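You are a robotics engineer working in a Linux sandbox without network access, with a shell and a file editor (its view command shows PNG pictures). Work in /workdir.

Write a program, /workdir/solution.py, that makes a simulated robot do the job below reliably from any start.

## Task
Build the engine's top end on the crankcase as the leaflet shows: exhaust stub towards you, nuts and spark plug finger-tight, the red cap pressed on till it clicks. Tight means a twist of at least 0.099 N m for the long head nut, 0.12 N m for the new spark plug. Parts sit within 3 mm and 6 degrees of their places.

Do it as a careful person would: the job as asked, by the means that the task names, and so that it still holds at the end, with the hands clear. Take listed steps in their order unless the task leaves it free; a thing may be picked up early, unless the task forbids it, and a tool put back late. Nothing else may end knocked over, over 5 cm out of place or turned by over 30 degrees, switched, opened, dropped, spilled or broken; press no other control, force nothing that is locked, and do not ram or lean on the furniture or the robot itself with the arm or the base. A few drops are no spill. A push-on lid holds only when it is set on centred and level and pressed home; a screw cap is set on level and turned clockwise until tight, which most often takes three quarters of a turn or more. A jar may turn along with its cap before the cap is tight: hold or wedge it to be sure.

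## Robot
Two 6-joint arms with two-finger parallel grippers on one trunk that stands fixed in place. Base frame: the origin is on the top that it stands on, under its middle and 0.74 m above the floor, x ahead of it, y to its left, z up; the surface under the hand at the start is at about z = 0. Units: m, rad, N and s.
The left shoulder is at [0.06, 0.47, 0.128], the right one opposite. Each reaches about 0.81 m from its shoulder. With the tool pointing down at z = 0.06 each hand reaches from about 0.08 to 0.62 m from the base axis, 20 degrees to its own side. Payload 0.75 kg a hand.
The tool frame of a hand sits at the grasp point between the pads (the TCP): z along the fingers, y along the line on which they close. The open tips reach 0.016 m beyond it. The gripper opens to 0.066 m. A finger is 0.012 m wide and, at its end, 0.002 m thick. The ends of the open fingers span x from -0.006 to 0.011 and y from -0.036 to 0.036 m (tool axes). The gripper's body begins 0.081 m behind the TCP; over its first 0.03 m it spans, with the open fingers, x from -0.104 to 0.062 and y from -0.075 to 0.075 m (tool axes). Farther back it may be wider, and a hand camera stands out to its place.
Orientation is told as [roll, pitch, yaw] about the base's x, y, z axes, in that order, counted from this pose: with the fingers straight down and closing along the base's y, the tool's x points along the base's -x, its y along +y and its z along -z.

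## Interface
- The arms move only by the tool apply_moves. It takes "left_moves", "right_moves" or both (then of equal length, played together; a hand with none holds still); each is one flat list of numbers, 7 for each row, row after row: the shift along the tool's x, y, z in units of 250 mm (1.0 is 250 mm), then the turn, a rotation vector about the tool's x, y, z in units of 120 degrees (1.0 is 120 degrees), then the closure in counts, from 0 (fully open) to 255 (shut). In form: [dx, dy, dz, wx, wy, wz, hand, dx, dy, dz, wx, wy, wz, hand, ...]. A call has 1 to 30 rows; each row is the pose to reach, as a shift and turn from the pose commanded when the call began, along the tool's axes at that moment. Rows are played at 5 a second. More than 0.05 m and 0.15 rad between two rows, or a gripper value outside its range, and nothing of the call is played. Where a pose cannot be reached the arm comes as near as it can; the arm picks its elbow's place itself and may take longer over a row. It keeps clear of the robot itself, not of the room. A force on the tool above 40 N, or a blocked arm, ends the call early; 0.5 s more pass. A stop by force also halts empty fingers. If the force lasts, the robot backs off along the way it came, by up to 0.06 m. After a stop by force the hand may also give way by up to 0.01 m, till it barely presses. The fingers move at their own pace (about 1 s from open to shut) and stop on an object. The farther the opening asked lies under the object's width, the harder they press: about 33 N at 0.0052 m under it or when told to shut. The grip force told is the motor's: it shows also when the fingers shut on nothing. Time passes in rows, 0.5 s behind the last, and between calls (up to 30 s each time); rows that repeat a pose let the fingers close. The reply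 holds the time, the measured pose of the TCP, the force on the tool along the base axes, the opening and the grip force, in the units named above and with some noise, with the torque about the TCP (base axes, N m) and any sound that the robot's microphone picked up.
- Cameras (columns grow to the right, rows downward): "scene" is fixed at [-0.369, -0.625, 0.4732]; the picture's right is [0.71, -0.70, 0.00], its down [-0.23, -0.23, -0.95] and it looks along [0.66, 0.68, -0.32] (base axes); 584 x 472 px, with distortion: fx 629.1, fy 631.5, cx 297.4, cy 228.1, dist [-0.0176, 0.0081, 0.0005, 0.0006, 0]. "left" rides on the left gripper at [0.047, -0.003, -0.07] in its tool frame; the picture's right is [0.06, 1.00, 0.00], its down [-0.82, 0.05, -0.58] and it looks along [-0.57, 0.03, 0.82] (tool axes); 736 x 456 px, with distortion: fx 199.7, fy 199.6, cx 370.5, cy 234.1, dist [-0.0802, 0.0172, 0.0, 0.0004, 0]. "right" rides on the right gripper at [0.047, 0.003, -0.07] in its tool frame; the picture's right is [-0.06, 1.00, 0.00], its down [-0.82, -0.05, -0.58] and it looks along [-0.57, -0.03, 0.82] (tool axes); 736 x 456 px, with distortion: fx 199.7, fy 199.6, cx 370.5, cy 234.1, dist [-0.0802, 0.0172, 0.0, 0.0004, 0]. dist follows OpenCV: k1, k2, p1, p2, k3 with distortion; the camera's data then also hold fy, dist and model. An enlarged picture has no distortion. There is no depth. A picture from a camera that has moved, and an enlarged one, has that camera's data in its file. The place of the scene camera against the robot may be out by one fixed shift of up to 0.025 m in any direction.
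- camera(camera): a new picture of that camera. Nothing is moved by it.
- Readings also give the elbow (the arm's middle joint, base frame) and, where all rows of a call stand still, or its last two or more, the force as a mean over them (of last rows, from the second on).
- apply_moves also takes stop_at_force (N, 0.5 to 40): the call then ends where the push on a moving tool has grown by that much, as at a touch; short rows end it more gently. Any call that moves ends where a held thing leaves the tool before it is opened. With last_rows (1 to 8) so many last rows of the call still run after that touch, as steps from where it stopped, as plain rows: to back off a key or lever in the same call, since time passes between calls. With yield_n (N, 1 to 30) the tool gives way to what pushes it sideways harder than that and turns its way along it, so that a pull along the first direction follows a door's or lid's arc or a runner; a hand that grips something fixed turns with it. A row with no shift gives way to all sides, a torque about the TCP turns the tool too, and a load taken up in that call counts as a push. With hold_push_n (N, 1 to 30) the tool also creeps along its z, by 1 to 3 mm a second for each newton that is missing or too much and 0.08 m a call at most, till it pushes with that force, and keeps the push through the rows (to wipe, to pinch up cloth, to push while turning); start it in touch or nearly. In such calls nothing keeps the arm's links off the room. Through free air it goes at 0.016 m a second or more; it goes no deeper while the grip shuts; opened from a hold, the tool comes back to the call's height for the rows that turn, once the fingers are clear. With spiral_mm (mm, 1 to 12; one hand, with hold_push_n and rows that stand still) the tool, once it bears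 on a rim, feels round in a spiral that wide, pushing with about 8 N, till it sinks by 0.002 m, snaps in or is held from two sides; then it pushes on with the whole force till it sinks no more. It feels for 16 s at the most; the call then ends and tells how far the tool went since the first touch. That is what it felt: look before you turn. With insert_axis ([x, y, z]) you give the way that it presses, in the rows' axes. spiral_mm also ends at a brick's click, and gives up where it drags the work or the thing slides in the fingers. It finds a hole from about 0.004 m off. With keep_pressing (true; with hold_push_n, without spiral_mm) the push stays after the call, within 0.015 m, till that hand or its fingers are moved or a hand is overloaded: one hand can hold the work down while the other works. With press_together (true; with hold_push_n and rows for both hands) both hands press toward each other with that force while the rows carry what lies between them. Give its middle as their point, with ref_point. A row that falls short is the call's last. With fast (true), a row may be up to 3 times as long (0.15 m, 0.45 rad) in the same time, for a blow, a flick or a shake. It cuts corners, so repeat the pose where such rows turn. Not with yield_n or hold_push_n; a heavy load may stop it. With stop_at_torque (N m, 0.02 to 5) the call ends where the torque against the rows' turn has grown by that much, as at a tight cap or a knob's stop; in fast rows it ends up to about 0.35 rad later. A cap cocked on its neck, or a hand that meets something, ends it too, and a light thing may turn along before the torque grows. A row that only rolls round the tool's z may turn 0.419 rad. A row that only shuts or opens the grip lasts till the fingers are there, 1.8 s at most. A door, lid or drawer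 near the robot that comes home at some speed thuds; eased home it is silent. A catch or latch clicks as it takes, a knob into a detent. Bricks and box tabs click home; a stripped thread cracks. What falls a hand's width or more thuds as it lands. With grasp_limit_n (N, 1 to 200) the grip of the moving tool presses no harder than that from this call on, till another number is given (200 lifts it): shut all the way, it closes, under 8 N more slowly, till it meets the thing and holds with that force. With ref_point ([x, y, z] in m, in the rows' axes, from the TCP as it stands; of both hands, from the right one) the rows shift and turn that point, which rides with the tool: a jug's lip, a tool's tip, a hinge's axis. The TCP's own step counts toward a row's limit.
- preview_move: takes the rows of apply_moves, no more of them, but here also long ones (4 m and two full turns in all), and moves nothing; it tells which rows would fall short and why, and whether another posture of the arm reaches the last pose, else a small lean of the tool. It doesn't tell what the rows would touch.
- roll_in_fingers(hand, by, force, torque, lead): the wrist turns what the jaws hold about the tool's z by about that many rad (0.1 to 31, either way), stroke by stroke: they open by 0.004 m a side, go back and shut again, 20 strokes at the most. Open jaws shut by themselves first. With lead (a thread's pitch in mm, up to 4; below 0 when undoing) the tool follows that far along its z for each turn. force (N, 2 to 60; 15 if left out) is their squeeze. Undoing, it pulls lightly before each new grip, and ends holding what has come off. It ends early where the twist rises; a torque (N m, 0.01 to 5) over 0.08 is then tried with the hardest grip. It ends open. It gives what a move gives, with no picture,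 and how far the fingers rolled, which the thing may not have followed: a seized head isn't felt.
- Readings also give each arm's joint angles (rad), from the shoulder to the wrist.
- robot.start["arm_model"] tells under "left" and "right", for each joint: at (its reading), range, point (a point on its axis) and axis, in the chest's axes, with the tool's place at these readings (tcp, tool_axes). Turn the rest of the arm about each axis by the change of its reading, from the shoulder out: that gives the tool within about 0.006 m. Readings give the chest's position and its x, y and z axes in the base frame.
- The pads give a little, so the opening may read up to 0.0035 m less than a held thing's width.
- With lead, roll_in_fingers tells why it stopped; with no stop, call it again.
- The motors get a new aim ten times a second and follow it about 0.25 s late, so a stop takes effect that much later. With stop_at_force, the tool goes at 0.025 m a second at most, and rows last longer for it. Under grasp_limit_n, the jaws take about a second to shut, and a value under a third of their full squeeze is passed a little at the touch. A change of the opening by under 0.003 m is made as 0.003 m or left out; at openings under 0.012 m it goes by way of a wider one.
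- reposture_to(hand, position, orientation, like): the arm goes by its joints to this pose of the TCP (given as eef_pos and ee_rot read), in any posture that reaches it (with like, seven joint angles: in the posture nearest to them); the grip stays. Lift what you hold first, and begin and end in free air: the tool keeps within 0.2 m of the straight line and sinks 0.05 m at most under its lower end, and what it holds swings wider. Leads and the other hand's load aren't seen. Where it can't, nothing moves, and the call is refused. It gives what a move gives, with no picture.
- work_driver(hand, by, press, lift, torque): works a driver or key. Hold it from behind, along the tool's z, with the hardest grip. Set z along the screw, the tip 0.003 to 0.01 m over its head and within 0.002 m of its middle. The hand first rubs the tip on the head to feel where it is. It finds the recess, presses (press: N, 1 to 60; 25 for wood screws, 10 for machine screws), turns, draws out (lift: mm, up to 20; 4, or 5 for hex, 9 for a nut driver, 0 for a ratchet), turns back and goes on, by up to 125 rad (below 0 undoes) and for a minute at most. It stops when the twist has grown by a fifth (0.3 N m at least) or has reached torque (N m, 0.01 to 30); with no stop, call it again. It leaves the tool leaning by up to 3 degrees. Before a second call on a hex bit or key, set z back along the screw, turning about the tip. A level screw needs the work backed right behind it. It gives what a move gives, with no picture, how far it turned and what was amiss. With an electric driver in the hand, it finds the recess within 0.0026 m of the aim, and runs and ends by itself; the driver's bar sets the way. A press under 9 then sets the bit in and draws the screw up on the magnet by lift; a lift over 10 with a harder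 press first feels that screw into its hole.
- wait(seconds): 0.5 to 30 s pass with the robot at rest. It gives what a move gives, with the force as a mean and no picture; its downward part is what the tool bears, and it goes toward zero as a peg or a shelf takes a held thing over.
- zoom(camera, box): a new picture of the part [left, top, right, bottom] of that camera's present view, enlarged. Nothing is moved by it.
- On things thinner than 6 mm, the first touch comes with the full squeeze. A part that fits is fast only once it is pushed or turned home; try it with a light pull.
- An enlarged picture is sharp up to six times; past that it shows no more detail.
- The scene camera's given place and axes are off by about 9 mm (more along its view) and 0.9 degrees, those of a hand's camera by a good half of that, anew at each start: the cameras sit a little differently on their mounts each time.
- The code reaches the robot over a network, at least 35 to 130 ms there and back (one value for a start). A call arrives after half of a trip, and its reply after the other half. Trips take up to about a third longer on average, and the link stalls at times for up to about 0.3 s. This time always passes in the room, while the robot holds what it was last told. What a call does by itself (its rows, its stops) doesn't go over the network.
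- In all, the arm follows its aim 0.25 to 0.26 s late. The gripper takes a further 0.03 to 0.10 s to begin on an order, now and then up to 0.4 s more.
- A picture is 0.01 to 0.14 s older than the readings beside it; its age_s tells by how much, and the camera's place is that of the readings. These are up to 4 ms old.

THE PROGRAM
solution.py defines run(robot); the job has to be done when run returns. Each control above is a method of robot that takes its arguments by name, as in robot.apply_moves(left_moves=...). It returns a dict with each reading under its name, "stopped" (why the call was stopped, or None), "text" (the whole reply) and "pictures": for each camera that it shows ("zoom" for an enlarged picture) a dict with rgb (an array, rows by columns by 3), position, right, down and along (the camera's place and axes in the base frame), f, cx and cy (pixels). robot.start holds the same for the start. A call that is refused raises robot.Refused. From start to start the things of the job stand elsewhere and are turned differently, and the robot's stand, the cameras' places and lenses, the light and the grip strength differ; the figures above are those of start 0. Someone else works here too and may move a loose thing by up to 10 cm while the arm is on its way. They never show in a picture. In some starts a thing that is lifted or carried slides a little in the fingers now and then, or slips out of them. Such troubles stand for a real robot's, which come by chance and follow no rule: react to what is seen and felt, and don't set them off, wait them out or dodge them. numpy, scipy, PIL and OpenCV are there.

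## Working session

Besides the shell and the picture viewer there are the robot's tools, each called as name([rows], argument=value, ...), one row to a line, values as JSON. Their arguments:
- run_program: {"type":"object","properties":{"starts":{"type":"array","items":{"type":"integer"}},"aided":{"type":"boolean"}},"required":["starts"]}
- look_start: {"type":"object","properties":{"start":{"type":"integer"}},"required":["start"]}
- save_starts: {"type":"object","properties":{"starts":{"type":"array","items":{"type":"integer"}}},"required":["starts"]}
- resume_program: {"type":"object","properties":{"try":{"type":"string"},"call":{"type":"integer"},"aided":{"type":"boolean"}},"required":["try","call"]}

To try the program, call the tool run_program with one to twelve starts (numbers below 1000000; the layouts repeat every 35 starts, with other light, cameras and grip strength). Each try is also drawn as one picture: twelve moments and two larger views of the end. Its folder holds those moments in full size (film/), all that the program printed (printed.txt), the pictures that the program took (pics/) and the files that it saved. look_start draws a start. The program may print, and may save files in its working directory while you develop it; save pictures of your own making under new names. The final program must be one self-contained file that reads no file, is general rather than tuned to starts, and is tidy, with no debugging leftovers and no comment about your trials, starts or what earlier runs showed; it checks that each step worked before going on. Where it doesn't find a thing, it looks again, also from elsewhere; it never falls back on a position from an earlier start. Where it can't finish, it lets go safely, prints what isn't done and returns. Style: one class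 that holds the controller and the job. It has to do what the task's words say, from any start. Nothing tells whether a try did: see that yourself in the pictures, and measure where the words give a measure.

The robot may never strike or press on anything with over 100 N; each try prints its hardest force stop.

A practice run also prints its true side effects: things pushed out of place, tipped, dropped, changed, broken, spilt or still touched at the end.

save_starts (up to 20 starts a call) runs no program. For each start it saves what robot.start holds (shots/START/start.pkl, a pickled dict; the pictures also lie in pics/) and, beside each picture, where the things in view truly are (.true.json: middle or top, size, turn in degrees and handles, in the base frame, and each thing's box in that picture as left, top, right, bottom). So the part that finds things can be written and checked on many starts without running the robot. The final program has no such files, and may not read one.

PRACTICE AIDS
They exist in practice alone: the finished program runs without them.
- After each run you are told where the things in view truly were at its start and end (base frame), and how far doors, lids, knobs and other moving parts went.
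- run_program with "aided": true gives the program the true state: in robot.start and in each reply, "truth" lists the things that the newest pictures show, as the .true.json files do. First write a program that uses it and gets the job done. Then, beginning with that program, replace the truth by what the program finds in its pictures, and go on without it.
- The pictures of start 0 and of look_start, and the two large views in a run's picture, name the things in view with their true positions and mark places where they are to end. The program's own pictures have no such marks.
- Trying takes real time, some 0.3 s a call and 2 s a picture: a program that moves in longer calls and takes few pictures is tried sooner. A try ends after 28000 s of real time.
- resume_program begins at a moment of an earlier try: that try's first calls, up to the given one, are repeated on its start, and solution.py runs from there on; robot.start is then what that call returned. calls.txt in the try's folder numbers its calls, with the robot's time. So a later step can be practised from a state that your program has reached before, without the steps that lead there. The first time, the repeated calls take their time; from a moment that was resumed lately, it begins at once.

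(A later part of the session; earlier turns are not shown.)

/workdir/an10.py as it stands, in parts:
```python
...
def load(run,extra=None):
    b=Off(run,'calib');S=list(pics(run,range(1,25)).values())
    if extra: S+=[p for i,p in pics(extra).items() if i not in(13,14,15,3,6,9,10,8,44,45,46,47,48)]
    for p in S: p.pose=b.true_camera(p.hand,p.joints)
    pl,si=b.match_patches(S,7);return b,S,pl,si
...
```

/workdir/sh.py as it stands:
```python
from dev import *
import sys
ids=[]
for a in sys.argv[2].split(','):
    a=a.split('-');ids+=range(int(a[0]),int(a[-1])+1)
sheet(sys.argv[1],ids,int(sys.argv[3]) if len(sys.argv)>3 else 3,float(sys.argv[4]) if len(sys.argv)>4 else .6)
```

run_program(starts=[28,30,31,32,34,77,43,13,15,54,56,59], aided=true)

```text
start 28: the program ran to its end; ended at 2178 s after 1441 calls; force stops 10, the hardest at 70 N; side effects: none; picture: runs/031_start28/film.png
truly, at the start (base frame, m): grey base gasket middle [0.196, 0.337, 0.016], turned -88.0 degrees; copper head gasket middle [0.378, 0.338, 0.016], turned -94.0 degrees; black cylinder barrel middle [0.386, 0.12, 0.035], turned 29.0 degrees; finned cylinder head middle [0.247, 0.202, 0.015], turned 73.0 degrees; hollow dowel middle [0.377, -0.188, 0.016], turned 10.0 degrees; thick washer middle [0.258, -0.112, 0.021], turned -90.0 degrees; hollow dowel middle [0.097, -0.228, 0.007], turned 47.0 degrees; thick washer middle [0.258, -0.156, 0.021], turned -90.0 degrees; hollow dowel middle [0.474, -0.232, 0.007], turned 65.0 degrees; thick washer middle [0.258, -0.2, 0.021], turned -90.0 degrees; thick washer middle [0.258, -0.244, 0.021], turned -90.0 degrees; long head nut middle [0.159, 0.014, 0.007], turned 175.0 degrees; long head nut middle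 [0.428, -0.125, 0.007], turned 153.0 degrees; long head nut middle [0.344, 0.017, 0.007], turned 167.0 degrees; long head nut middle [0.358, -0.25, 0.016], turned -46.0 degrees; new spark plug middle [0.382, -0.055, 0.01], turned -56.0 degrees
truly, at the end (base frame, m): grey base gasket middle [0.245, 0.021, 0.069], turned 0.0 degrees; copper head gasket middle [0.246, 0.02, 0.14], turned 0.0 degrees; black cylinder barrel middle [0.23, 0.02, 0.104], turned -90.0 degrees; finned cylinder head middle [0.245, 0.019, 0.156], turned -90.0 degrees; thick washer middle [0.216, -0.008, 0.16], turned 0.0 degrees; thick washer middle [0.273, -0.008, 0.16], turned -162.0 degrees; long head nut middle [0.159, 0.014, 0.007], turned 175.0 degrees; long head nut middle [0.273, 0.048, 0.174], turned -65.0 degrees; long head nut middle [0.217, 0.048, 0.174], turned -17.0 degrees; long head nut middle [0.273, -0.008, 0.174], turned -71.0 degrees; new spark plug middle [0.382, -0.055, 0.01], turned -56.0 degrees; red plug cap middle [0.224, -0.077, 0.017], turned 99.0 degrees; flange nut middle [0.245, -0.62, 0.093], turned -90.0 degrees; blue shoe spring middle [0.248, -0.593, 0.059], turned 175.0 degrees; clutch bell middle [0.245, -0.62, 0.061], turned -90.0 degrees; burnt shoe middle [0.226, -0.618, 0.049], turned 90.0 degrees
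Stopped: the left arm was stopped on its way. Not done: nut, plug, cap.

start 30: the program ran to its end; ended at 2325 s after 1544 calls; force stops 3, the hardest at 43 N; side effects: none; picture: runs/031_start30/film.png
truly, at the start (base frame, m): grey base gasket middle [0.252, 0.272, 0.016], turned -89.0 degrees; copper head gasket middle [0.384, 0.362, 0.016], turned -102.0 degrees; black cylinder barrel middle [0.365, 0.213, 0.035], turned -16.0 degrees; finned cylinder head middle [0.128, 0.24, 0.015], turned 120.0 degrees; hollow dowel middle [0.417, -0.167, 0.016], turned 54.0 degrees; thick washer middle [0.293, -0.131, 0.021], turned -91.0 degrees; hollow dowel middle [0.514, -0.201, 0.007], turned 168.0 degrees; thick washer middle [0.293, -0.175, 0.021], turned -91.0 degrees; hollow dowel middle [0.297, -0.076, 0.007], turned 17.0 degrees; thick washer middle [0.292, -0.219, 0.021], turned -91.0 degrees; hollow dowel middle [0.343, -0.263, 0.016], turned 64.0 degrees; thick washer middle [0.291, -0.263, 0.021], turned -91.0 degrees; long head nut middle [0.484, 0.003, 0.007], turned 118.0 degrees; long head nut middle [0.147, 0.14, 0.007], turned 104.0 degrees; long head nut middle [0.404, 0.119, 0.007], turned 148.0 degrees; long head nut middle [0.418, 0.019, 0.007], turned 9.0 degrees
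truly, at the end (base frame, m): grey base gasket middle [0.295, 0.02, 0.069], turned 180.0 degrees; copper head gasket middle [0.295, 0.02, 0.14], turned 0.0 degrees; black cylinder barrel middle [0.28, 0.02, 0.104], turned -90.0 degrees; finned cylinder head middle [0.295, 0.02, 0.156], turned 90.0 degrees; hollow dowel middle [0.267, 0.048, 0.139], turned -37.0 degrees; thick washer middle [0.323, 0.048, 0.16], turned 174.0 degrees; hollow dowel middle [0.323, -0.008, 0.068], turned -158.0 degrees; thick washer middle [0.267, -0.008, 0.16], turned -22.0 degrees; thick washer middle [0.323, -0.008, 0.16], turned -162.0 degrees; thick washer middle [0.267, 0.048, 0.16], turned -92.0 degrees; long head nut middle [0.267, -0.008, 0.174], turned 105.0 degrees; long head nut middle [0.323, 0.048, 0.174], turned -125.0 degrees; long head nut middle [0.323, -0.008, 0.174], turned -131.0 degrees; long head nut middle [0.267, 0.048, 0.174], turned -23.0 degrees; new spark plug middle [0.295, 0.02, 0.193], turned 16.0 degrees; red plug cap middle [0.295, 0.02, 0.223], turned -90.0 degrees

start 31: the program ran to its end; ended at 1092 s after 728 calls; force stops 3, the hardest at 44 N; side effects: none; picture: runs/031_start31/film.png
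truly, at the start (base frame, m): grey base gasket middle [0.153, 0.296, 0.016], turned -60.0 degrees; copper head gasket middle [0.411, 0.297, 0.016], turned -88.0 degrees; black cylinder barrel middle [0.174, 0.162, 0.035], turned 0.0 degrees; finned cylinder head middle [0.424, 0.079, 0.015], turned 33.0 degrees; hollow dowel middle [0.241, -0.103, 0.015], turned 109.0 degrees; thick washer middle [0.325, -0.167, 0.021], turned -89.0 degrees; hollow dowel middle [0.14, -0.05, 0.007], turned 5.0 degrees; thick washer middle [0.326, -0.211, 0.021], turned -89.0 degrees; hollow dowel middle [0.466, -0.346, 0.007], turned -128.0 degrees; thick washer middle [0.327, -0.255, 0.021], turned -89.0 degrees; hollow dowel middle [0.473, -0.049, 0.007], turned 171.0 degrees; thick washer middle [0.328, -0.299, 0.021], turned -89.0 degrees; long head nut middle [0.201, -0.025, 0.007], turned 124.0 degrees; long head nut middle [0.277, -0.237, 0.016], turned 176.0 degrees; long head nut middle [0.409, -0.038, 0.007], turned 55.0 degrees; long head nut middle [0.107, -0.269, 0.007], turned 102.0 degrees
truly, at the end (base frame, m): grey base gasket middle [0.295, -0.031, 0.069], turned 180.0 degrees; copper head gasket middle [0.411, 0.297, 0.016], turned -88.0 degrees; black cylinder barrel middle [0.281, -0.03, 0.105], turned -90.0 degrees; finned cylinder head middle [0.424, 0.079, 0.015], turned 33.0 degrees; hollow dowel middle [0.226, -0.09, 0.005], turned 87.0 degrees; thick washer middle [0.087, -0.075, 0.021], turned -92.0 degrees; thick washer middle [0.084, -0.124, 0.016], turned 165.0 degrees; hollow dowel middle [0.267, -0.002, 0.14], turned 169.0 degrees; thick washer middle [0.087, -0.163, 0.021], turned -155.0 degrees; hollow dowel middle [0.267, -0.002, 0.068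], turned 99.0 degrees; thick washer middle [0.087, -0.207, 0.021], turned -92.0 degrees; long head nut middle [0.201, -0.025, 0.007], turned 124.0 degrees; long head nut middle [0.383, -0.113, 0.007], turned 85.0 degrees; long head nut middle [0.409, -0.038, 0.007], turned 55.0 degrees; long head nut middle [0.107, -0.269, 0.007], turned 102.0 degrees; new spark plug middle [0.274, 0.082, 0.01], turned 77.0 degrees
Stopped: a place is out of the right arm's reach. Not done: dowel, head gasket, head, washer, washer, washer, washer, nut, nut, nut, nut, plug, cap.

start 32: the program ran to its end; ended at 2324 s after 1505 calls; force stops 6, the hardest at 40 N; side effects: none; picture: runs/031_start32/film.png
truly, at the start (base frame, m): grey base gasket middle [0.232, 0.366, 0.016], turned -75.0 degrees; copper head gasket middle [0.361, 0.27, 0.016], turned -94.0 degrees; black cylinder barrel middle [0.377, 0.033, 0.035], turned 110.0 degrees; finned cylinder head middle [0.113, 0.193, 0.015], turned 19.0 degrees; hollow dowel middle [0.436, -0.103, 0.007], turned 121.0 degrees; thick washer middle [0.258, -0.112, 0.021], turned -90.0 degrees; hollow dowel middle [0.436, -0.05, 0.007], turned 55.0 degrees; thick washer middle [0.258, -0.156, 0.021], turned -90.0 degrees; hollow dowel middle [0.155, -0.142, 0.007], turned -34.0 degrees; thick washer middle [0.258, -0.2, 0.021], turned -90.0 degrees; hollow dowel middle [0.336, -0.049, 0.007], turned -60.0 degrees; thick washer middle [0.258, -0.244, 0.021], turned -90.0 degrees; long head nut middle [0.461, -0.256, 0.007], turned 102.0 degrees; long head nut middle [0.076, -0.062, 0.007], turned 16.0 degrees; long head nut middle [0.196, 0.113, 0.007], turned 95.0 degrees; long head nut middle [0.133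, -0.317, 0.007], turned -87.0 degrees
truly, at the end (base frame, m): grey base gasket middle [0.245, 0.02, 0.069], turned 0.0 degrees; black cylinder barrel middle [0.23, 0.02, 0.104], turned -90.0 degrees; finned cylinder head middle [0.244, 0.02, 0.156], turned -90.0 degrees; hollow dowel middle [0.273, -0.008, 0.139], turned -68.0 degrees; thick washer middle [0.243, -0.089, 0.006], turned -47.0 degrees; thick washer middle [0.273, -0.008, 0.16], turned 21.0 degrees; long head nut middle [0.217, 0.048, 0.174], turned 172.0 degrees; long head nut middle [0.273, 0.048, 0.174], turned 165.0 degrees; long head nut middle [0.217, -0.008, 0.171], turned -11.0 degrees; long head nut middle [0.273, -0.008, 0.174], turned -34.0 degrees; new spark plug middle [0.244, 0.02, 0.193], turned -173.0 degrees; red plug cap middle [0.244, 0.02, 0.223], turned 160.0 degrees; flange nut middle [0.245, -0.62, 0.093], turned -90.0 degrees; blue shoe spring middle [0.248, -0.593, 0.059], turned 175.0 degrees; clutch bell middle [0.245, -0.62, 0.061], turned -90.0 degrees; new shoe middle [0.31, -0.432, 0.014], turned -90.0 degrees

start 34: the program ran to its end; ended at 2341 s after 1492 calls; force stops 11, the hardest at 40 N; side effects: none; picture: runs/031_start34/film.png
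truly, at the start (base frame, m): grey base gasket middle [0.267, 0.184, 0.016], turned -124.0 degrees; copper head gasket middle [0.438, 0.313, 0.016], turned -61.0 degrees; black cylinder barrel middle [0.406, 0.133, 0.035], turned -149.0 degrees; finned cylinder head middle [0.572, 0.286, 0.015], turned -113.0 degrees; hollow dowel middle [0.461, -0.294, 0.007], turned 128.0 degrees; thick washer middle [0.301, -0.168, 0.021], turned -92.0 degrees; hollow dowel middle [0.41, -0.111, 0.007], turned 142.0 degrees; thick washer middle [0.3, -0.212, 0.021], turned -92.0 degrees; hollow dowel middle [0.399, -0.37, 0.007], turned -165.0 degrees; thick washer middle [0.298, -0.256, 0.021], turned -92.0 degrees; hollow dowel middle [0.463, -0.215, 0.007], turned 95.0 degrees; thick washer middle [0.297, -0.3, 0.021], turned -92.0 degrees; long head nut middle [0.176, -0.315, 0.007], turned 69.0 degrees; long head nut middle [0.469, -0.12, 0.007], turned -65.0 degrees; long head nut middle [0.414, 0.016, 0.007], turned 67.0 degrees; long head nut middle [0.477, -0.368, 0.007], turned 51.0 degrees
truly, at the end (base frame, m): grey base gasket middle [0.295, -0.03, 0.069], turned 90.0 degrees; copper head gasket middle [0.295, -0.03, 0.14], turned 180.0 degrees; black cylinder barrel middle [0.28, -0.03, 0.104], turned -90.0 degrees; finned cylinder head middle [0.296, -0.03, 0.156], turned -90.0 degrees; thick washer middle [0.267, -0.058, 0.16], turned 157.0 degrees; hollow dowel middle [0.323, -0.058, 0.07], turned 14.0 degrees; thick washer middle [0.323, -0.002, 0.16], turned -158.0 degrees; thick washer middle [0.267, -0.002, 0.16], turned -103.0 degrees; thick washer middle [0.323, -0.058, 0.16], turned -114.0 degrees; long head nut middle [0.323, -0.058, 0.174],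 turned -17.0 degrees; long head nut middle [0.323, -0.002, 0.174], turned -148.0 degrees; long head nut middle [0.267, -0.058, 0.174], turned 113.0 degrees; long head nut middle [0.267, -0.002, 0.174], turned -44.0 degrees; new spark plug middle [0.296, -0.03, 0.193], turned 152.0 degrees; red plug cap middle [0.296, -0.03, 0.223], turned -157.0 degrees; new shoe middle [0.254, -0.482, 0.014], turned -90.0 degrees

start 77: the program ran to its end; ended at 2514 s after 1721 calls; force stops 0; side effects: none; picture: runs/031_start77/film.png
truly, at the start (base frame, m): grey base gasket middle [0.269, 0.378, 0.016], turned -72.0 degrees; copper head gasket middle [0.383, 0.326, 0.016], turned -109.0 degrees; black cylinder barrel middle [0.332, 0.194, 0.035], turned -19.0 degrees; finned cylinder head middle [0.085, 0.183, 0.015], turned -136.0 degrees; hollow dowel middle [0.143, 0.044, 0.007], turned -40.0 degrees; thick washer middle [0.258, -0.112, 0.021], turned -90.0 degrees; hollow dowel middle [0.421, -0.111, 0.007], turned 91.0 degrees; thick washer middle [0.258, -0.156, 0.021], turned -90.0 degrees; thick washer middle [0.258, -0.2, 0.021], turned -90.0 degrees; thick washer middle [0.258, -0.244, 0.021], turned -90.0 degrees; long head nut middle [0.318, -0.274, 0.007], turned -77.0 degrees; long head nut middle [0.143, -0.007, 0.007], turned -158.0 degrees; long head nut middle [0.184, 0.133, 0.007], turned -168.0 degrees; long head nut middle [0.319, -0.332, 0.007], turned 61.0 degrees; new spark plug middle [0.37, 0.057, 0.01], turned 87.0 degrees; red plug cap middle [0.131, -0.083, 0.01], turned 12.0 degrees
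truly, at the end (base frame, m): grey base gasket middle [0.245, 0.02, 0.069], turned 0.0 degrees; copper head gasket middle [0.245, 0.02, 0.14], turned 0.0 degrees; black cylinder barrel middle [0.23, 0.02, 0.104], turned -90.0 degrees; finned cylinder head middle [0.244, 0.02, 0.156], turned -90.0 degrees; thick washer middle [0.217, 0.048, 0.16], turned -159.0 degrees; hollow dowel middle [0.217, 0.048, 0.068], turned 122.0 degrees; thick washer middle [0.217, -0.008, 0.16], turned -25.0 degrees; hollow dowel middle [0.273, -0.008, 0.068], turned 49.0 degrees; hollow dowel middle [0.273, -0.008, 0.139], turned 103.0 degrees; long head nut middle [0.273, -0.008, 0.174], turned 166.0 degrees; long head nut middle [0.217, 0.048, 0.174], turned 53.0 degrees; long head nut middle [0.273, 0.048, 0.174], turned 167.0 degrees; long head nut middle [0.217, -0.008, 0.174], turned 29.0 degrees; new spark plug middle [0.244, 0.02, 0.193], turned 145.0 degrees; red plug cap middle [0.244, 0.02, 0.223], turned -82.0 degrees; flange nut middle [0.245, -0.62, 0.093], turned -90.0 degrees

start 43: the program ran to its end; ended at 2411 s after 1614 calls; force stops 1, the hardest at 40 N; side effects: none; picture: runs/031_start43/film.png
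truly, at the start (base frame, m): grey base gasket middle [0.146, 0.329, 0.016], turned -105.0 degrees; copper head gasket middle [0.366, 0.357, 0.016], turned -74.0 degrees; black cylinder barrel middle [0.331, 0.209, 0.035], turned -7.0 degrees; finned cylinder head middle [0.053, 0.193, 0.015], turned 77.0 degrees; hollow dowel middle [0.414, -0.154, 0.007], turned -172.0 degrees; thick washer middle [0.258, -0.112, 0.021], turned -90.0 degrees; thick washer middle [0.258, -0.156, 0.021], turned -90.0 degrees; thick washer middle [0.258, -0.2, 0.021], turned -90.0 degrees; hollow dowel middle [0.142, -0.236, 0.007], turned -151.0 degrees; thick washer middle [0.258, -0.244, 0.021], turned -90.0 degrees; long head nut middle [0.343, 0.036, 0.007], turned -97.0 degrees; long head nut middle [0.31, -0.31, 0.007], turned 65.0 degrees; long head nut middle [0.4, -0.241, 0.011], turned 0.0 degrees; long head nut middle [0.396, -0.029, 0.007], turned -116.0 degrees; new spark plug middle [0.182, -0.012, 0.013], turned 52.0 degrees; red plug cap middle [0.051, -0.226, 0.01], turned 43.0 degrees
truly, at the end (base frame, m): grey base gasket middle [0.246, 0.02, 0.069], turned 0.0 degrees; copper head gasket middle [0.246, 0.02, 0.14], turned 0.0 degrees; black cylinder barrel middle [0.23, 0.02, 0.104], turned -90.0 degrees; finned cylinder head middle [0.245, 0.02, 0.156], turned -90.0 degrees; hollow dowel middle [0.273, -0.008, 0.139], turned -102.0 degrees; hollow dowel middle [0.273, -0.008, 0.068], turned 119.0 degrees; hollow dowel middle [0.217, 0.048, 0.139], turned -120.0 degrees; thick washer middle [0.305, 0.003, 0.006], turned -30.0 degrees; long head nut middle [0.217, -0.008, 0.174], turned 150.0 degrees; long head nut middle [0.217, 0.048, 0.174], turned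 173.0 degrees; long head nut middle [0.273, -0.008, 0.171], turned -122.0 degrees; long head nut middle [0.273, 0.048, 0.174], turned 154.0 degrees; new spark plug middle [0.245, 0.02, 0.193], turned -58.0 degrees; red plug cap middle [0.245, 0.02, 0.223], turned -136.0 degrees; flange nut middle [0.245, -0.62, 0.093], turned -90.0 degrees; blue shoe spring middle [0.247, -0.593, 0.059], turned 175.0 degrees

start 13: the program ran to its end; ended at 3066 s after 2075 calls; force stops 4, the hardest at 40 N; side effects: none; picture: runs/031_start13/film.png
truly, at the start (base frame, m): grey base gasket middle [0.196, 0.184, 0.016], turned -93.0 degrees; copper head gasket middle [0.402, 0.314, 0.016], turned -76.0 degrees; black cylinder barrel middle [0.419, 0.075, 0.035], turned 1.0 degrees; finned cylinder head middle [0.148, 0.016, 0.015], turned -9.0 degrees; hollow dowel middle [0.22, -0.043, 0.007], turned -112.0 degrees; thick washer middle [0.324, -0.151, 0.021], turned -81.0 degrees; hollow dowel middle [0.338, 0.134, 0.007], turned -17.0 degrees; thick washer middle [0.331, -0.195, 0.021], turned -81.0 degrees; hollow dowel middle [0.381, -0.401, 0.007], turned 122.0 degrees; thick washer middle [0.338, -0.238, 0.021], turned -81.0 degrees; hollow dowel middle [0.07, -0.307, 0.007], turned -69.0 degrees; thick washer middle [0.345, -0.282, 0.021], turned -81.0 degrees; long head nut middle [0.454, -0.034, 0.007], turned -65.0 degrees; long head nut middle [0.241, 0.094, 0.007], turned 90.0 degrees; long head nut middle [0.157, -0.067, 0.007], turned -117.0 degrees; long head nut middle [0.139, -0.361, 0.007], turned 77.0 degrees
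truly, at the end (base frame, m): grey base gasket middle [0.294, -0.03, 0.069], turned -180.0 degrees; copper head gasket middle [0.294, -0.029, 0.14], turned 180.0 degrees; black cylinder barrel middle [0.28, -0.03, 0.104], turned -90.0 degrees; finned cylinder head middle [0.295, -0.031, 0.156], turned 90.0 degrees; thick washer middle [0.267, -0.058, 0.16], turned 23.0 degrees; thick washer middle [0.323, -0.059, 0.16], turned 67.0 degrees; long head nut middle [0.267, -0.002, 0.174], turned -140.0 degrees; long head nut middle [0.323, -0.002, 0.174], turned 93.0 degrees; long head nut middle [0.323, -0.058, 0.174], turned -3.0 degrees; long head nut middle [0.125, -0.376, 0.007], turned 143.0 degrees; new spark plug middle [0.455, -0.193, 0.019], turned 174.0 degrees; red plug cap middle [0.168, -0.172, 0.01], turned 97.0 degrees; new shoe middle [0.254, -0.482, 0.014], turned -90.0 degrees; flange nut middle [0.295, -0.67, 0.093], turned -90.0 degrees; blue shoe spring middle [0.297, -0.643, 0.059], turned 175.0 degrees; new shoe middle [0.359, -0.482, 0.014], turned -90.0 degrees
Stopped: the left arm was stopped on its way. Not done: nut, plug, cap.

start 15: the program ran to its end; ended at 2314 s after 1509 calls; force stops 6, the hardest at 40 N; side effects: none; picture: runs/031_start15/film.png
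truly, at the start (base frame, m): grey base gasket middle [0.319, 0.328, 0.016], turned -65.0 degrees; copper head gasket middle [0.435, 0.294, 0.016], turned -107.0 degrees; black cylinder barrel middle [0.408, 0.145, 0.035], turned -70.0 degrees; finned cylinder head middle [0.283, 0.184, 0.015], turned -89.0 degrees; hollow dowel middle [0.304, 0.106, 0.007], turned -60.0 degrees; thick washer middle [0.229, -0.221, 0.021], turned -89.0 degrees; hollow dowel middle [0.309, -0.227, 0.016], turned -116.0 degrees; thick washer middle [0.229, -0.265, 0.021], turned -89.0 degrees; hollow dowel middle [0.46, -0.003, 0.007], turned 17.0 degrees; thick washer middle [0.23, -0.309, 0.021], turned -89.0 degrees; hollow dowel middle [0.088, -0.031, 0.007], turned -162.0 degrees; thick washer middle [0.231, -0.353, 0.021], turned -89.0 degrees; long head nut middle [0.198, -0.086, 0.007], turned -139.0 degrees; long head nut middle [0.262, 0.032, 0.015], turned -145.0 degrees; long head nut middle [0.486, -0.177, 0.007], turned -36.0 degrees; long head nut middle [0.259, -0.27, 0.016], turned 130.0 degrees
truly, at the end (base frame, m): grey base gasket middle [0.294, -0.03, 0.069], turned 180.0 degrees; copper head gasket middle [0.295, -0.03, 0.14], turned 0.0 degrees; black cylinder barrel middle [0.28, -0.03, 0.104], turned -90.0 degrees; finned cylinder head middle [0.295, -0.029, 0.156], turned -90.0 degrees; thick washer middle [0.267, -0.058, 0.16], turned -68.0 degrees; thick washer middle [0.323, -0.002, 0.16], turned 157.0 degrees; hollow dowel middle [0.323, -0.058, 0.139], turned 32.0 degrees; thick washer middle [0.267, -0.002, 0.16], turned -91.0 degrees; thick washer middle [0.347, -0.069, 0.01], turned 11.0 degrees; long head nut middle [0.323, -0.058, 0.171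], turned 57.0 degrees; long head nut middle [0.323, -0.002, 0.174], turned 62.0 degrees; long head nut middle [0.267, -0.002, 0.174], turned -153.0 degrees; long head nut middle [0.267, -0.058, 0.174], turned -131.0 degrees; new spark plug middle [0.295, -0.029, 0.193], turned 2.0 degrees; red plug cap middle [0.295, -0.029, 0.223], turned -82.0 degrees; new shoe middle [0.255, -0.482, 0.014], turned -90.0 degrees

start 54: the program ran to its end; ended at 623 s after 417 calls; force stops 0; side effects: none; picture: runs/031_start54/film.png
truly, at the start (base frame, m): grey base gasket middle [0.152, 0.294, 0.016], turned -65.0 degrees; copper head gasket middle [0.413, 0.319, 0.016], turned -79.0 degrees; black cylinder barrel middle [0.401, 0.155, 0.035], turned -14.0 degrees; finned cylinder head middle [0.131, 0.116, 0.015], turned 142.0 degrees; hollow dowel middle [0.275, 0.034, 0.015], turned 59.0 degrees; thick washer middle [0.264, -0.155, 0.021], turned -90.0 degrees; thick washer middle [0.264, -0.199, 0.021], turned -90.0 degrees; hollow dowel middle [0.365, -0.335, 0.007], turned -6.0 degrees; thick washer middle [0.264, -0.243, 0.021], turned -90.0 degrees; hollow dowel middle [0.318, -0.305, 0.016], turned -20.0 degrees; thick washer middle [0.264, -0.287, 0.021], turned -90.0 degrees; long head nut middle [0.562, -0.244, 0.007], turned -55.0 degrees; long head nut middle [0.25, -0.36, 0.007], turned 153.0 degrees; long head nut middle [0.226, -0.152, 0.016], turned 133.0 degrees; long head nut middle [0.14, -0.022, 0.007], turned -139.0 degrees; new spark plug middle [0.432, -0.187, 0.01], turned -84.0 degrees
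truly, at the end (base frame, m): grey base gasket middle [0.161, -0.163, 0.006], turned -166.0 degrees; copper head gasket middle [0.413, 0.319, 0.016], turned -79.0 degrees; black cylinder barrel middle [0.401, 0.155, 0.035], turned -14.0 degrees; finned cylinder head middle [0.131, 0.116, 0.015], turned 142.0 degrees; hollow dowel middle [0.275, 0.034, 0.015], turned 59.0 degrees; thick washer middle [0.264, -0.155, 0.021], turned -91.0 degrees; hollow dowel middle [0.484, -0.006, 0.007], turned 79.0 degrees; thick washer middle [0.264, -0.199, 0.021], turned -90.0 degrees; hollow dowel middle [0.365, -0.335, 0.007], turned -6.0 degrees; thick washer middle [0.264, -0.243, 0.021], turned -90.0 degrees; hollow dowel middle [0.318, -0.306, 0.016], turned -20.0 degrees; thick washer middle [0.264, -0.287, 0.021], turned -90.0 degrees; long head nut middle [0.562, -0.244, 0.007], turned -55.0 degrees; long head nut middle [0.25, -0.36, 0.007], turned 153.0 degrees; long head nut middle [0.226, -0.152, 0.016], turned 136.0 degrees; long head nut middle [0.14, -0.022, 0.007], turned -139.0 degrees
CRASH

start 56: the program ran to its end; ended at 1155 s after 687 calls; force stops 2, the hardest at 43 N; side effects: none; picture: runs/031_start56/film.png
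truly, at the start (base frame, m): grey base gasket middle [0.199, 0.323, 0.016], turned -61.0 degrees; copper head gasket middle [0.313, 0.338, 0.016], turned -97.0 degrees; black cylinder barrel middle [0.336, 0.16, 0.035], turned 44.0 degrees; finned cylinder head middle [0.134, 0.155, 0.015], turned -97.0 degrees; hollow dowel middle [0.133, -0.06, 0.007], turned -35.0 degrees; thick washer middle [0.258, -0.112, 0.021], turned -90.0 degrees; hollow dowel middle [0.113, -0.278, 0.007], turned 155.0 degrees; thick washer middle [0.258, -0.156, 0.021], turned -90.0 degrees; hollow dowel middle [0.3, -0.286, 0.007], turned 126.0 degrees; thick washer middle [0.258, -0.2, 0.021], turned -90.0 degrees; hollow dowel middle [0.152, -0.127, 0.007], turned 100.0 degrees; thick washer middle [0.258, -0.244, 0.021], turned -90.0 degrees; long head nut middle [0.388, -0.08, 0.007], turned 76.0 degrees; long head nut middle [0.345, 0.003, 0.007], turned 60.0 degrees; long head nut middle [0.094, -0.007, 0.007], turned 29.0 degrees; long head nut middle [0.365, -0.178, 0.016], turned 10.0 degrees
truly, at the end (base frame, m): grey base gasket middle [0.156, 0.358, 0.014], turned -61.0 degrees; copper head gasket middle [0.313, 0.338, 0.016], turned -97.0 degrees; black cylinder barrel middle [0.201, 0.052, 0.132], turned -112.0 degrees; finned cylinder head middle [0.134, 0.155, 0.015], turned -97.0 degrees; hollow dowel middle [0.133, -0.06, 0.007], turned -35.0 degrees; thick washer middle [0.258, -0.112, 0.021], turned -90.0 degrees; hollow dowel middle [0.113, -0.278, 0.007], turned 155.0 degrees; thick washer middle [0.258, -0.156, 0.021], turned -90.0 degrees; hollow dowel middle [0.3, -0.286, 0.007], turned 126.0 degrees; thick washer middle [0.258, -0.2, 0.021], turned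 -90.0 degrees; hollow dowel middle [0.152, -0.127, 0.007], turned 100.0 degrees; thick washer middle [0.258, -0.244, 0.021], turned -90.0 degrees; long head nut middle [0.388, -0.08, 0.007], turned 76.0 degrees; long head nut middle [0.345, 0.003, 0.007], turned 60.0 degrees; long head nut middle [0.094, -0.007, 0.007], turned 29.0 degrees; long head nut middle [0.365, -0.178, 0.016], turned 10.0 degrees
gave up at 5

start 59: the program ran to its end; ended at 558 s after 356 calls; force stops 0; side effects: none; picture: runs/031_start59/film.png
truly, at the start (base frame, m): grey base gasket middle [0.203, 0.204, 0.016], turned -114.0 degrees; copper head gasket middle [0.431, 0.244, 0.016], turned -75.0 degrees; black cylinder barrel middle [0.432, -0.006, 0.035], turned 155.0 degrees; finned cylinder head middle [0.123, 0.018, 0.015], turned -94.0 degrees; hollow dowel middle [0.33, 0.045, 0.015], turned -109.0 degrees; thick washer middle [0.308, -0.162, 0.021], turned -90.0 degrees; hollow dowel middle [0.159, -0.056, 0.007], turned 151.0 degrees; thick washer middle [0.308, -0.206, 0.021], turned -90.0 degrees; hollow dowel middle [0.338, -0.116, 0.007], turned 106.0 degrees; thick washer middle [0.308, -0.25, 0.021], turned -90.0 degrees; hollow dowel middle [0.234, -0.134, 0.005], turned 15.0 degrees; thick washer middle [0.308, -0.294, 0.021], turned -90.0 degrees; long head nut middle [0.288, 0.063, 0.007], turned 103.0 degrees; long head nut middle [0.195, -0.153, 0.007], turned 56.0 degrees; long head nut middle [0.474, -0.195, 0.007], turned -70.0 degrees; long head nut middle [0.387, -0.382, 0.007], turned 25.0 degrees
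truly, at the end (base frame, m): grey base gasket middle [0.203, 0.204, 0.016], turned -114.0 degrees; copper head gasket middle [0.431, 0.244, 0.016], turned -75.0 degrees; black cylinder barrel middle [0.432, -0.006, 0.035], turned 155.0 degrees; finned cylinder head middle [0.25, -0.159, 0.028], turned 141.0 degrees; hollow dowel middle [0.33, 0.045, 0.015], turned -109.0 degrees; thick washer middle [0.307, -0.162, 0.021], turned -90.0 degrees; hollow dowel middle [0.159, -0.056, 0.007], turned 151.0 degrees; thick washer middle [0.308, -0.206, 0.021], turned -90.0 degrees; hollow dowel middle [0.338, -0.116, 0.007], turned 106.0 degrees; thick washer middle [0.308, -0.25, 0.021], turned -90.0 degrees; hollow dowel middle [0.285, -0.122, 0.005], turned 139.0 degrees; thick washer middle [0.308, -0.294, 0.021], turned -90.0 degrees; long head nut middle [0.288, 0.063, 0.007], turned 103.0 degrees; long head nut middle [0.192, -0.151, 0.007], turned 138.0 degrees; long head nut middle [0.474, -0.195, 0.007], turned -70.0 degrees; long head nut middle [0.387, -0.382, 0.007], turned 25.0 degrees
gave up at 3
```

```bash
cd /workdir; for s in 28 30 31 32 34 77 43 13 15 54 56 59; do echo "== $s $(grep END runs/031_start$s/log.txt)"; grep -E "TROUBLE|==== STEP" runs/031_start$s/log.txt | awk '/STEP/{st=$5" "$6;next}{print "  "st": "$0}' | cut -c1-130; done
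```

```text
== 28 [1441 p373] END t 2177.9 real 2849 cpu 193 rss 319
  2 base: [206 p72] TROUBLE the fingers missed the base gasket
  13 nut: [812 p195] TROUBLE no arm gets at the nut
  13 nut: [845 p203] TROUBLE the nut is no longer where it was
  14 nut: [1025 p246] TROUBLE no arm gets at the nut
  15 nut: [1151 p264] TROUBLE the left arm was stopped on its way
  15 nut: [1157 p265] TROUBLE no arm gets at the nut
  15 nut: [1163 p265] TROUBLE the left arm was stopped on its way
  15 nut: [1175 p265] TROUBLE the left arm was stopped on its way
  15 nut: [1233 p288] TROUBLE the right arm was stopped on its way
  15 nut: [1283 p308] TROUBLE the left arm was stopped on its way
  15 nut: [1379 p350] TROUBLE the left arm was stopped on its way
  15 nut: [1435 p373] TROUBLE the left arm was stopped on its way
== 30 [1544 p327] END t 2325.1 real 3667 cpu 173 rss 330
  2 base: [250 p75] TROUBLE the base gasket slipped out of the fingers
== 31 [728 p229] END t 1091.6 real 1541 cpu 169 rss 323
  4 dowel: [280 p90] TROUBLE the dowel is no longer where it was
  4 dowel: [288 p91] TROUBLE no arm gets at the dowel
  5 dowel: [435 p127] TROUBLE the fingers missed the dowel
  5 dowel: [562 p184] TROUBLE no loose dowel was found
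  5 dowel: [615 p206] TROUBLE the fingers missed the dowel
  5 dowel: [633 p210] TROUBLE the fingers missed the dowel
  5 dowel: [652 p214] TROUBLE the fingers missed the dowel
  5 dowel: [669 p218] TROUBLE the fingers missed the dowel
  5 dowel: [686 p222] TROUBLE the fingers missed the dowel
  5 dowel: [722 p229] TROUBLE a place is out of the right arm's reach
== 32 [1505 p327] END t 2324.2 real 3463 cpu 153 rss 317
  1 dowel: [185 p62] TROUBLE the dowel is no longer where it was
  3 barrel: [288 p85] TROUBLE the left arm was stopped on its way
== 34 [1492 p318] END t 2340.5 real 3551 cpu 173 rss 326
  3 barrel: [277 p88] TROUBLE the left arm was stopped on its way
  3 barrel: [319 p95] TROUBLE the left arm was stopped on its way
== 77 [1721 p394] END t 2514.1 real 3577 cpu 208 rss 319
  7 head: [501 p133] TROUBLE the head slipped out of the fingers
  12 nut: [801 p233] TROUBLE the nut is no longer where it was
  12 nut: [921 p248] TROUBLE the nut does not go on
== 43 [1614 p360] END t 2410.5 real 3517 cpu 204 rss 319
  3 barrel: [260 p81] TROUBLE the fingers missed the plug
  3 barrel: [283 p85] TROUBLE the plug slipped out of the fingers
  3 barrel: [344 p110] TROUBLE the barrel is no longer where it was
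== 13 [2075 p670] END t 3065.5 real 3724 cpu 332 rss 318
  5 dowel: [357 p105] TROUBLE the dowel is no longer where it was
  13 nut: [909 p246] TROUBLE the right arm was stopped on its way
  15 nut: [1239 p299] TROUBLE the right arm was stopped on its way
  15 nut: [1344 p344] TROUBLE the left arm was stopped on its way
  15 nut: [1496 p414] TROUBLE no loose nut was found
  15 nut: [1648 p484] TROUBLE no loose nut was found
  15 nut: [1800 p554] TROUBLE no loose nut was found
  15 nut: [1905 p600] TROUBLE the right arm was stopped on its way
  15 nut: [1912 p601] TROUBLE no arm gets at the nut
  15 nut: [2069 p670] TROUBLE the left arm was stopped on its way
== 15 [1509 p311] END t 2313.5 real 3424 cpu 157 rss 316
  3 barrel: [285 p85] TROUBLE the left arm was stopped on its way
  9 washer: [569 p149] TROUBLE the washer slipped out of the fingers
== 54 
  1 flat: [136 p55] TROUBLE no arm gets at the base gasket
  2 board: [169 p62] TROUBLE no arm gets at the base gasket
  3 side: [266 p95] TROUBLE the base gasket slipped out of the fingers
  4 bench: [342 p123] TROUBLE the base gasket slipped out of the fingers
== 56 
  2 board: [272 p109] TROUBLE the left arm has no way up from a place
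  3 side: [302 p115] TROUBLE the left arm has no way up from a place
  5 end: [500 p193] TROUBLE the left arm was stopped on its way
  5 end: [510 p195] TROUBLE the barrel is no longer where it was
  5 end: [523 p197] TROUBLE the left arm was stopped on its way
  5 end: [686 p270] TROUBLE no loose barrel was found
== 59 
  3 side: [337 p133] TROUBLE no arm gets at the head
  3 side: [343 p134] TROUBLE no arm gets at the head
  3 side: [349 p135] TROUBLE no arm gets at the head
  3 side: [355 p136] TROUBLE no arm gets at the head
```

```bash
cd /workdir; cat lg.sh; for s in 32 43 15; do echo "== $s"; grep -E "STEP|over seat washer|look washer|lowered|closed|plan washer" runs/031_start$s/log.txt | awk '/STEP 8/{f=1}/STEP 12/{f=0}f' | grep -E "STEP|over seat|lowered|closed" | cut -c1-150; done
```

```text
#!/bin/bash
# lg.sh RUN FROMSTEP [TOSTEP] [exclude regex]
awk -v a="$2" -v b="${3:-99}" '/==== STEP/{for(i=1;i<=NF;i++) if($i=="STEP") k=$(i+1)} k!="" && k>=a && k<=b' /workdir/runs/$1/log.txt | grep -vE "found|CHECKPOINT|${4:-settled}" | sed -E 's/ +/ /g; s/\[ /[/g; s/ \]/]/g' | cut -c1-${W:-150}
== 32
[562 p152] ==== STEP 8 washer
[575 p156] closed 0.0143 [ 0.4  0.1  0.3  1.1 -2.6 -5.2]
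[590 p160] lowered [0.  0.5 1.3] [5.9, 13.3, 6.7]
[596 p162] over seat washer True -0.3
[596 p162] ==== STEP 9 washer
[615 p166] closed 0.0143 [-0.9  0.4  0.4 -2.9 -4.2 -2.3]
[629 p170] lowered [0.8 0.7 2.1] [7.1, 14.5, 7.9]
[635 p172] over seat washer True -0.3
[635 p172] ==== STEP 10 washer
[652 p176] closed 0.0147 [ 0.3  0.   0.3 -6.4 -1.5  1.1]
[670 p180] lowered [-0.1 -0.1  5.3] [10.1, 19.4, 15.0]
[671 p180] lowered [-0.2  0.1 10.3] [9.6, 19.8, 15.7]
[680 p180] lowered [1.  1.5 4.7] [12.6, 26.2, 9.7]
[681 p180] lowered [1.1 1.8 2. ] [7.8, 17.2, 7.3]
[686 p182] over seat washer True 0.2
[686 p182] ==== STEP 11 washer
[701 p186] closed 0.014 [ 0.2 -0.7 -0.3 -1.8  0.5 -3. ]
[718 p190] lowered [0.6 0.2 3.7] [5.8, 12.2, 11.7]
[719 p190] lowered [0.9 0.9 7. ] [3.8, 6.8, 18.9]
[725 p192] over seat washer True -2.4
== 43
[640 p184] ==== STEP 8 washer
[652 p188] closed 0.0146 [ 0.4  0.8  0.5 -1.   2.5 -5.6]
[666 p192] lowered [-0.1  0.9  2.9] [7.8, 18.2, 7.7]
[672 p194] over seat washer True 0.2
[672 p194] ==== STEP 9 washer
[685 p198] closed 0.0143 [-0.1  0.1 -0.5  2.6  0.   0.3]
[703 p202] lowered [0.7 0.4 3.4] [8.1, 15.6, 12.8]
[704 p202] lowered [0.4 0.6 7.5] [7.4, 13.3, 14.1]
[710 p202] lowered [0.5 0.3 3.5] [5.4, 11.2, 7.4]
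[711 p202] lowered [0.6 0.4 6.9] [7.1, 13.4, 13.0]
[717 p204] over seat washer True -2.9
[717 p204] ==== STEP 10 washer
[731 p208] closed 0.0148 [ 0.4  0.1  0.1 -4.3 -0.4 -5. ]
[748 p212] lowered [-0.2  0.4  5.2] [9.3, 20.9, 12.8]
[749 p212] lowered [-0.1  0.5  9.4] [8.8, 19.6, 14.6]
[752 p212] lowered [ 0.4 -0.3  5.2] [9.6, 20.1, 13.6]
[753 p212] lowered [ 0.5 -0.1  8.5] [10.2, 20.3, 14.9]
[756 p212] lowered [-0.3 -0.3  4.2] [12.3, 26.7, 8.7]
[757 p212] lowered [-0.2 -0.3  7.5] [8.5, 18.0, 15.3]
[768 p213] lowered [-0.  -0.2  3.7] [7.0, 17.5, 10.0]
[769 p213] lowered [-1.5  1.1 -0. ] [8.1, 19.0, 7.8]
[774 p215] over seat washer True 0.3
[774 p215] ==== STEP 11 washer
[787 p219] closed 0.0148 [ 0.4 -1.2 -0.2 -2.   2.5 -1.9]
[798 p223] lowered [-0.2  0.3  1. ] [4.6, 13.1, 6.1]
[803 p225] over seat washer True 0.3
== 15
[513 p135] ==== STEP 8 washer
[529 p139] closed 0.0149 [ 0.3  0.   0.  -2.5  3.  -0.1]
[545 p143] lowered [-0.4  0.1 -0.2] [9.2, 19.7, 7.6]
[550 p145] over seat washer True -0.3
[550 p145] ==== STEP 9 washer
[566 p149] closed 0.014 [-0.1 -0.5  0.5  1.9 -2.  -0.3]
[578 p151] over seat washer True -1.9
[578 p151] ==== STEP 10 washer
[591 p155] closed 0.014 [-0.1  0.1  0.5 -2.2  1.6  3.4]
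[603 p159] lowered [-0.4  0.8  6.1] [11.6, 15.8, 13.0]
[604 p159] lowered [-0.4  0.5  9.2] [9.9, 15.3, 15.5]
[608 p159] lowered [0.2 0.1 4.7] [10.8, 14.2, 13.4]
[609 p159] lowered [ 0.6 -0.3  7.4] [11.2, 13.9, 15.5]
[615 p159] lowered [ 0.4  0.3 -1.5] [9.6, 16.0, 6.7]
[620 p161] over seat washer True 0.1
[620 p161] ==== STEP 11 washer
[633 p165] closed 0.0149 [-0.6  0.3  0.2 -3.   3.6  3. ]
[644 p169] lowered [ 0.5 -0.4  0.6] [6.2, 11.5, 6.3]
[649 p171] over seat washer True -1.6
```

```bash
cd /workdir; cat > tr.py <<'EOF'
"""tr.py RUN word c0 c1 : truth of things whose name has word, over calls (only changes)"""
import pickle,sys,numpy as np
run,word,c0,c1=sys.argv[1],sys.argv[2],int(sys.argv[3]),int(sys.argv[4]);last=[]
for c in pickle.load(open(f'/workdir/runs/{run}/calls.pkl','rb')):
    if c0<=c['n']<=c1:
        T=[(*t['centre'],*[t[k] for k in t if k.startswith('t') and np.isscalar(t[k])]) for t in c['reply'].get('truth',[]) if word in t['name']]
        new=[t for t in T if t not in last];last+=new
        if new: print(c['n'],c['name'],c['reply'].get('t'),new)
EOF
python - <<'EOF'
import pickle
C=pickle.load(open('/workdir/runs/031_start43/calls.pkl','rb'))
print([t for t in C[746]['reply']['truth'] if 'washer' in t['name']][:1])
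EOF
python tr.py 031_start43 washer 690 775; W=170 ./lg.sh 031_start43 9 10 XXX
```

```text
[{'name': 'thick washer', 'centre': [0.257, -0.114, 0.021], 'size': [0.016, 0.016, 0.003], 'yaw': -90.0, 'tilt': 0, 'foot_top_z': [0.019, 0.022]}]
690 apply_moves 967.2 [(0.257, -0.113, 0.021, 0), (0.257, -0.157, 0.021, 0), (0.217, 0.048, 0.161, 0), (0.272, -0.012, 0.192, 1)]
691 apply_moves 968.0 [(0.272, -0.011, 0.183, 1)]
692 reposture_to 968.8 [(0.272, -0.011, 0.182, 1)]
695 reposture_to 969.9 [(0.272, -0.013, 0.182, 3)]
696 reposture_to 970.7 [(0.272, -0.012, 0.182, 3)]
697 reposture_to 971.5 [(0.273, -0.012, 0.182, 3)]
698 reposture_to 972.2 [(0.274, -0.01, 0.182, 3)]
699 reposture_to 973.0 [(0.272, -0.01, 0.182, 3)]
701 reposture_to 974.5 [(0.273, -0.013, 0.182, 3)]
702 reposture_to 975.3 [(0.273, -0.011, 0.182, 3)]
703 reposture_to 976.1 [(0.273, -0.011, 0.175, 3)]
704 reposture_to 976.9 [(0.273, -0.011, 0.175, 4)]
705 apply_moves 977.9 [(0.273, -0.012, 0.186, 4)]
706 reposture_to 978.7 [(0.271, -0.011, 0.18, 4)]
707 reposture_to 979.5 [(0.273, -0.012, 0.183, 4)]
708 reposture_to 980.2 [(0.274, -0.012, 0.181, 4)]
709 reposture_to 981.0 [(0.272, -0.011, 0.182, 4)]
710 reposture_to 981.8 [(0.272, -0.01, 0.175, 4)]
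711 reposture_to 982.6 [(0.272, -0.01, 0.175, 5)]
713 reposture_to 984.1 [(0.272, -0.011, 0.175, 5)]
714 apply_moves 985.5 [(0.307, -0.001, 0.008, 107)]
715 apply_moves 986.7 [(0.305, 0.003, 0.006, 136)]
732 apply_moves 1009.0 [(0.257, -0.114, 0.021, 0), (0.257, -0.158, 0.09, 0)]
733 apply_moves 1013.4 [(0.273, 0.047, 0.196, 1)]
736 apply_moves 1014.4 [(0.274, 0.045, 0.197, 1)]
737 apply_moves 1015.4 [(0.273, 0.046, 0.186, 0)]
738 reposture_to 1016.1 [(0.273, 0.046, 0.177, 0)]
739 reposture_to 1016.9 [(0.274, 0.045, 0.182, 0)]
740 reposture_to 1017.7 [(0.274, 0.046, 0.181, 0)]
743 reposture_to 1018.8 [(0.273, 0.045, 0.178, 2)]
744 reposture_to 1019.5 [(0.273, 0.044, 0.181, 2)]
745 reposture_to 1020.3 [(0.273, 0.045, 0.18, 2)]
746 reposture_to 1021.1 [(0.274, 0.045, 0.18, 1)]
747 reposture_to 1021.8 [(0.273, 0.046, 0.18, 2)]
748 reposture_to 1022.6 [(0.273, 0.045, 0.175, 4)]
749 reposture_to 1023.4 [(0.273, 0.045, 0.175, 7)]
750 apply_moves 1024.4 [(0.272, 0.044, 0.183, 7)]
751 reposture_to 1025.2 [(0.273, 0.045, 0.181, 7)]
752 reposture_to 1026.0 [(0.273, 0.046, 0.175, 8)]
753 reposture_to 1026.8 [(0.273, 0.046, 0.175, 10)]
754 apply_moves 1027.7 [(0.272, 0.043, 0.184, 10)]
755 reposture_to 1028.5 [(0.273, 0.044, 0.18, 10)]
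756 reposture_to 1029.3 [(0.273, 0.043, 0.174, 11)]
757 reposture_to 1030.1 [(0.273, 0.043, 0.174, 18)]
758 apply_moves 1031.1 [(0.274, 0.045, 0.183, 18)]
760 reposture_to 1032.0 [(0.273, 0.046, 0.179, 17)]
761 reposture_to 1032.8 [(0.273, 0.047, 0.18, 17)]
762 reposture_to 1033.7 [(0.275, 0.046, 0.183, 17)]
764 reposture_to 1035.3 [(0.273, 0.046, 0.181, 17)]
765 reposture_to 1036.0 [(0.275, 0.047, 0.178, 17)]
766 reposture_to 1036.8 [(0.274, 0.046, 0.183, 17)]
767 reposture_to 1037.6 [(0.274, 0.046, 0.18, 17)]
768 reposture_to 1038.4 [(0.274, 0.047, 0.174, 16)]
769 reposture_to 1039.2 [(0.273, 0.048, 0.167, 17)]
771 apply_moves 1040.9 [(0.273, 0.048, 0.161, 0)]
[672 p194] ==== STEP 9 washer
[672 p194] TRY washer t 943.3 real 1497 cpu 136
[675 p195] examine washer [0.6] True [0.2621 -0.2419 0.0211]
[675 p195] plan washer right 2.73 600 [0.71 0.13 2.13 0.22 1.07 -2.33] [1.09 0.38 1.24 0.1 1.32 -0.52]
[678 p196] look washer [0.73] [-0.1 -1.9 -0.1 0. 0. 0.]
[680 p197] look washer [0.79] [0.2 -0. -0.2 0. 0. 0.]
[681 p197] settled 1 [-0.2 -0.2 -0. -5.8 -2.4 1.1]
[683 p197] settled 1 [0.4 0.1 0.5 2.3 -0.6 -1.]
[684 p198] look washer [0.79] [-0.5 -0.1 -0. 0. 0. 0.]
[685 p198] closed 0.0143 [-0.1 0.1 -0.5 2.6 0. 0.3]
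[688 p199] look washer [0.78, 0.72, 0.83, 0.21] [-0.4 1.9 -2. 16.5 -0.8 -0.]
[689 p200] studs 0.46 [-1. -0.2 1.4 1.1 0.2 1.]
[692 p200] settled 1 [0.8 0.7 -0.1 -2.7 1.4 -2.6]
[693 p201] look washer [0.81, 0.74, 0.81, 0.22] [0.1 1.6 -1.9 41.4 -0.3 -0.]
[694 p202] studs 0.5 [0.3 0.1 -0.8 0.5 1.6 -9.]
[702 p202] settled 8 [-0.7 -0.6 -0.6 -4.9 5.8 1.6]
[703 p202] lowered [0.7 0.4 3.4] [8.1, 15.6, 12.8]
[704 p202] lowered [0.4 0.6 7.5] [7.4, 13.3, 14.1]
[709 p202] settled 4 [-0.1 0.5 -0. 0.4 1.3 -2.1]
[710 p202] lowered [0.5 0.3 3.5] [5.4, 11.2, 7.4]
[711 p202] lowered [0.6 0.4 6.9] [7.1, 13.4, 13.0]
[716 p203] studs 0.44 [-0.5 -0.1 0.8 -0.1 1. -2.7]
[717 p204] look washer [0.58, 0.15] [-0.4 -0.7 -3.9 3.5 -0.4 -0.]
[717 p204] over seat washer True -2.9
[717 p204] ==== STEP 10 washer
[717 p204] TRY washer t 986.7 real 1563 cpu 138
[720 p205] examine washer [0.62] True [0.2615 -0.1553 0.0198]
[720 p205] plan washer right 3.55 600 [1.13 0.18 2.07 -0.36 0.84 1.33] [1.14 0.59 0.88 0.08 1.45 -0.45]
[723 p206] look washer [0.85] [1.5 0.1 0.1 0. 0. 0.]
[725 p207] look washer [0.88] [0.3 -0.2 0.2 0. 0. 0.]
[726 p207] settled 1 [0.7 -0.6 0.4 3.7 -5.2 6.3]
[729 p207] settled 2 [-0.5 -0. -0.5 2.9 -0.4 5.9]
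[730 p208] look washer [0.9] [0.2 0.1 0.3 0. 0. 0.]
[731 p208] closed 0.0148 [0.4 0.1 0.1 -4.3 -0.4 -5.]
[734 p209] look washer [0.81, 0.75, 0.81, 0.1] [-0.4 0.5 0.2 8.6 -0.6 0.1]
[735 p210] studs 0.46 [-0.1 -0.4 0.4 2.8 -1.2 -1.]
[740 p210] settled 3 [-1.1 0.9 -0.7 -1.5 4.1 7.]
[741 p211] look washer [0.81, 0.76, 0.82, 0.14] [0.1 1.6 -1.9 29. -0.6 0.1]
[742 p212] studs 0.54 [-0.2 -0.1 -0.8 -2.2 -0.3 0.4]
[747 p212] settled 5 [0.1 -0.5 0.6 -9.5 5. -0.5]
[748 p212] lowered [-0.2 0.4 5.2] [9.3, 20.9, 12.8]
[749 p212] lowered [-0.1 0.5 9.4] [8.8, 19.6, 14.6]
[751 p212] settled 1 [-0.3 0.6 -0. -0.3 0.8 -0.5]
[752 p212] lowered [0.4 -0.3 5.2] [9.6, 20.1, 13.6]
[753 p212] lowered [0.5 -0.1 8.5] [10.2, 20.3, 14.9]
[755 p212] settled 1 [-0.1 -0.3 0.2 1.1 -1. 1.3]
[756 p212] lowered [-0.3 -0.3 4.2] [12.3, 26.7, 8.7]
[757 p212] lowered [-0.2 -0.3 7.5] [8.5, 18.0, 15.3]
[759 p213] look washer [0.65, 0.51, 0.6, 0.43] [-0.1 -0.7 -0.3 37.9 0.9 -0.1]
[767 p213] settled 8 [0.7 0.2 0.7 -5.2 3.5 -0.7]
[768 p213] lowered [-0. -0.2 3.7] [7.0, 17.5, 10.0]
[769 p213] lowered [-1.5 1.1 -0.] [8.1, 19.0, 7.8]
[773 p214] studs 0.49 [-0.7 0. 0.5 4.2 -1. 1.4]
[774 p215] look washer [0.78, 0.71] [-0.1 0.1 -0.7 -2.6 0.8 -0.]
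[774 p215] over seat washer True 0.3
```

```bash
cd /workdir; python sh.py 031_start43 201,202,204,211,212,215 3 .6
```

```text
(no output)
```

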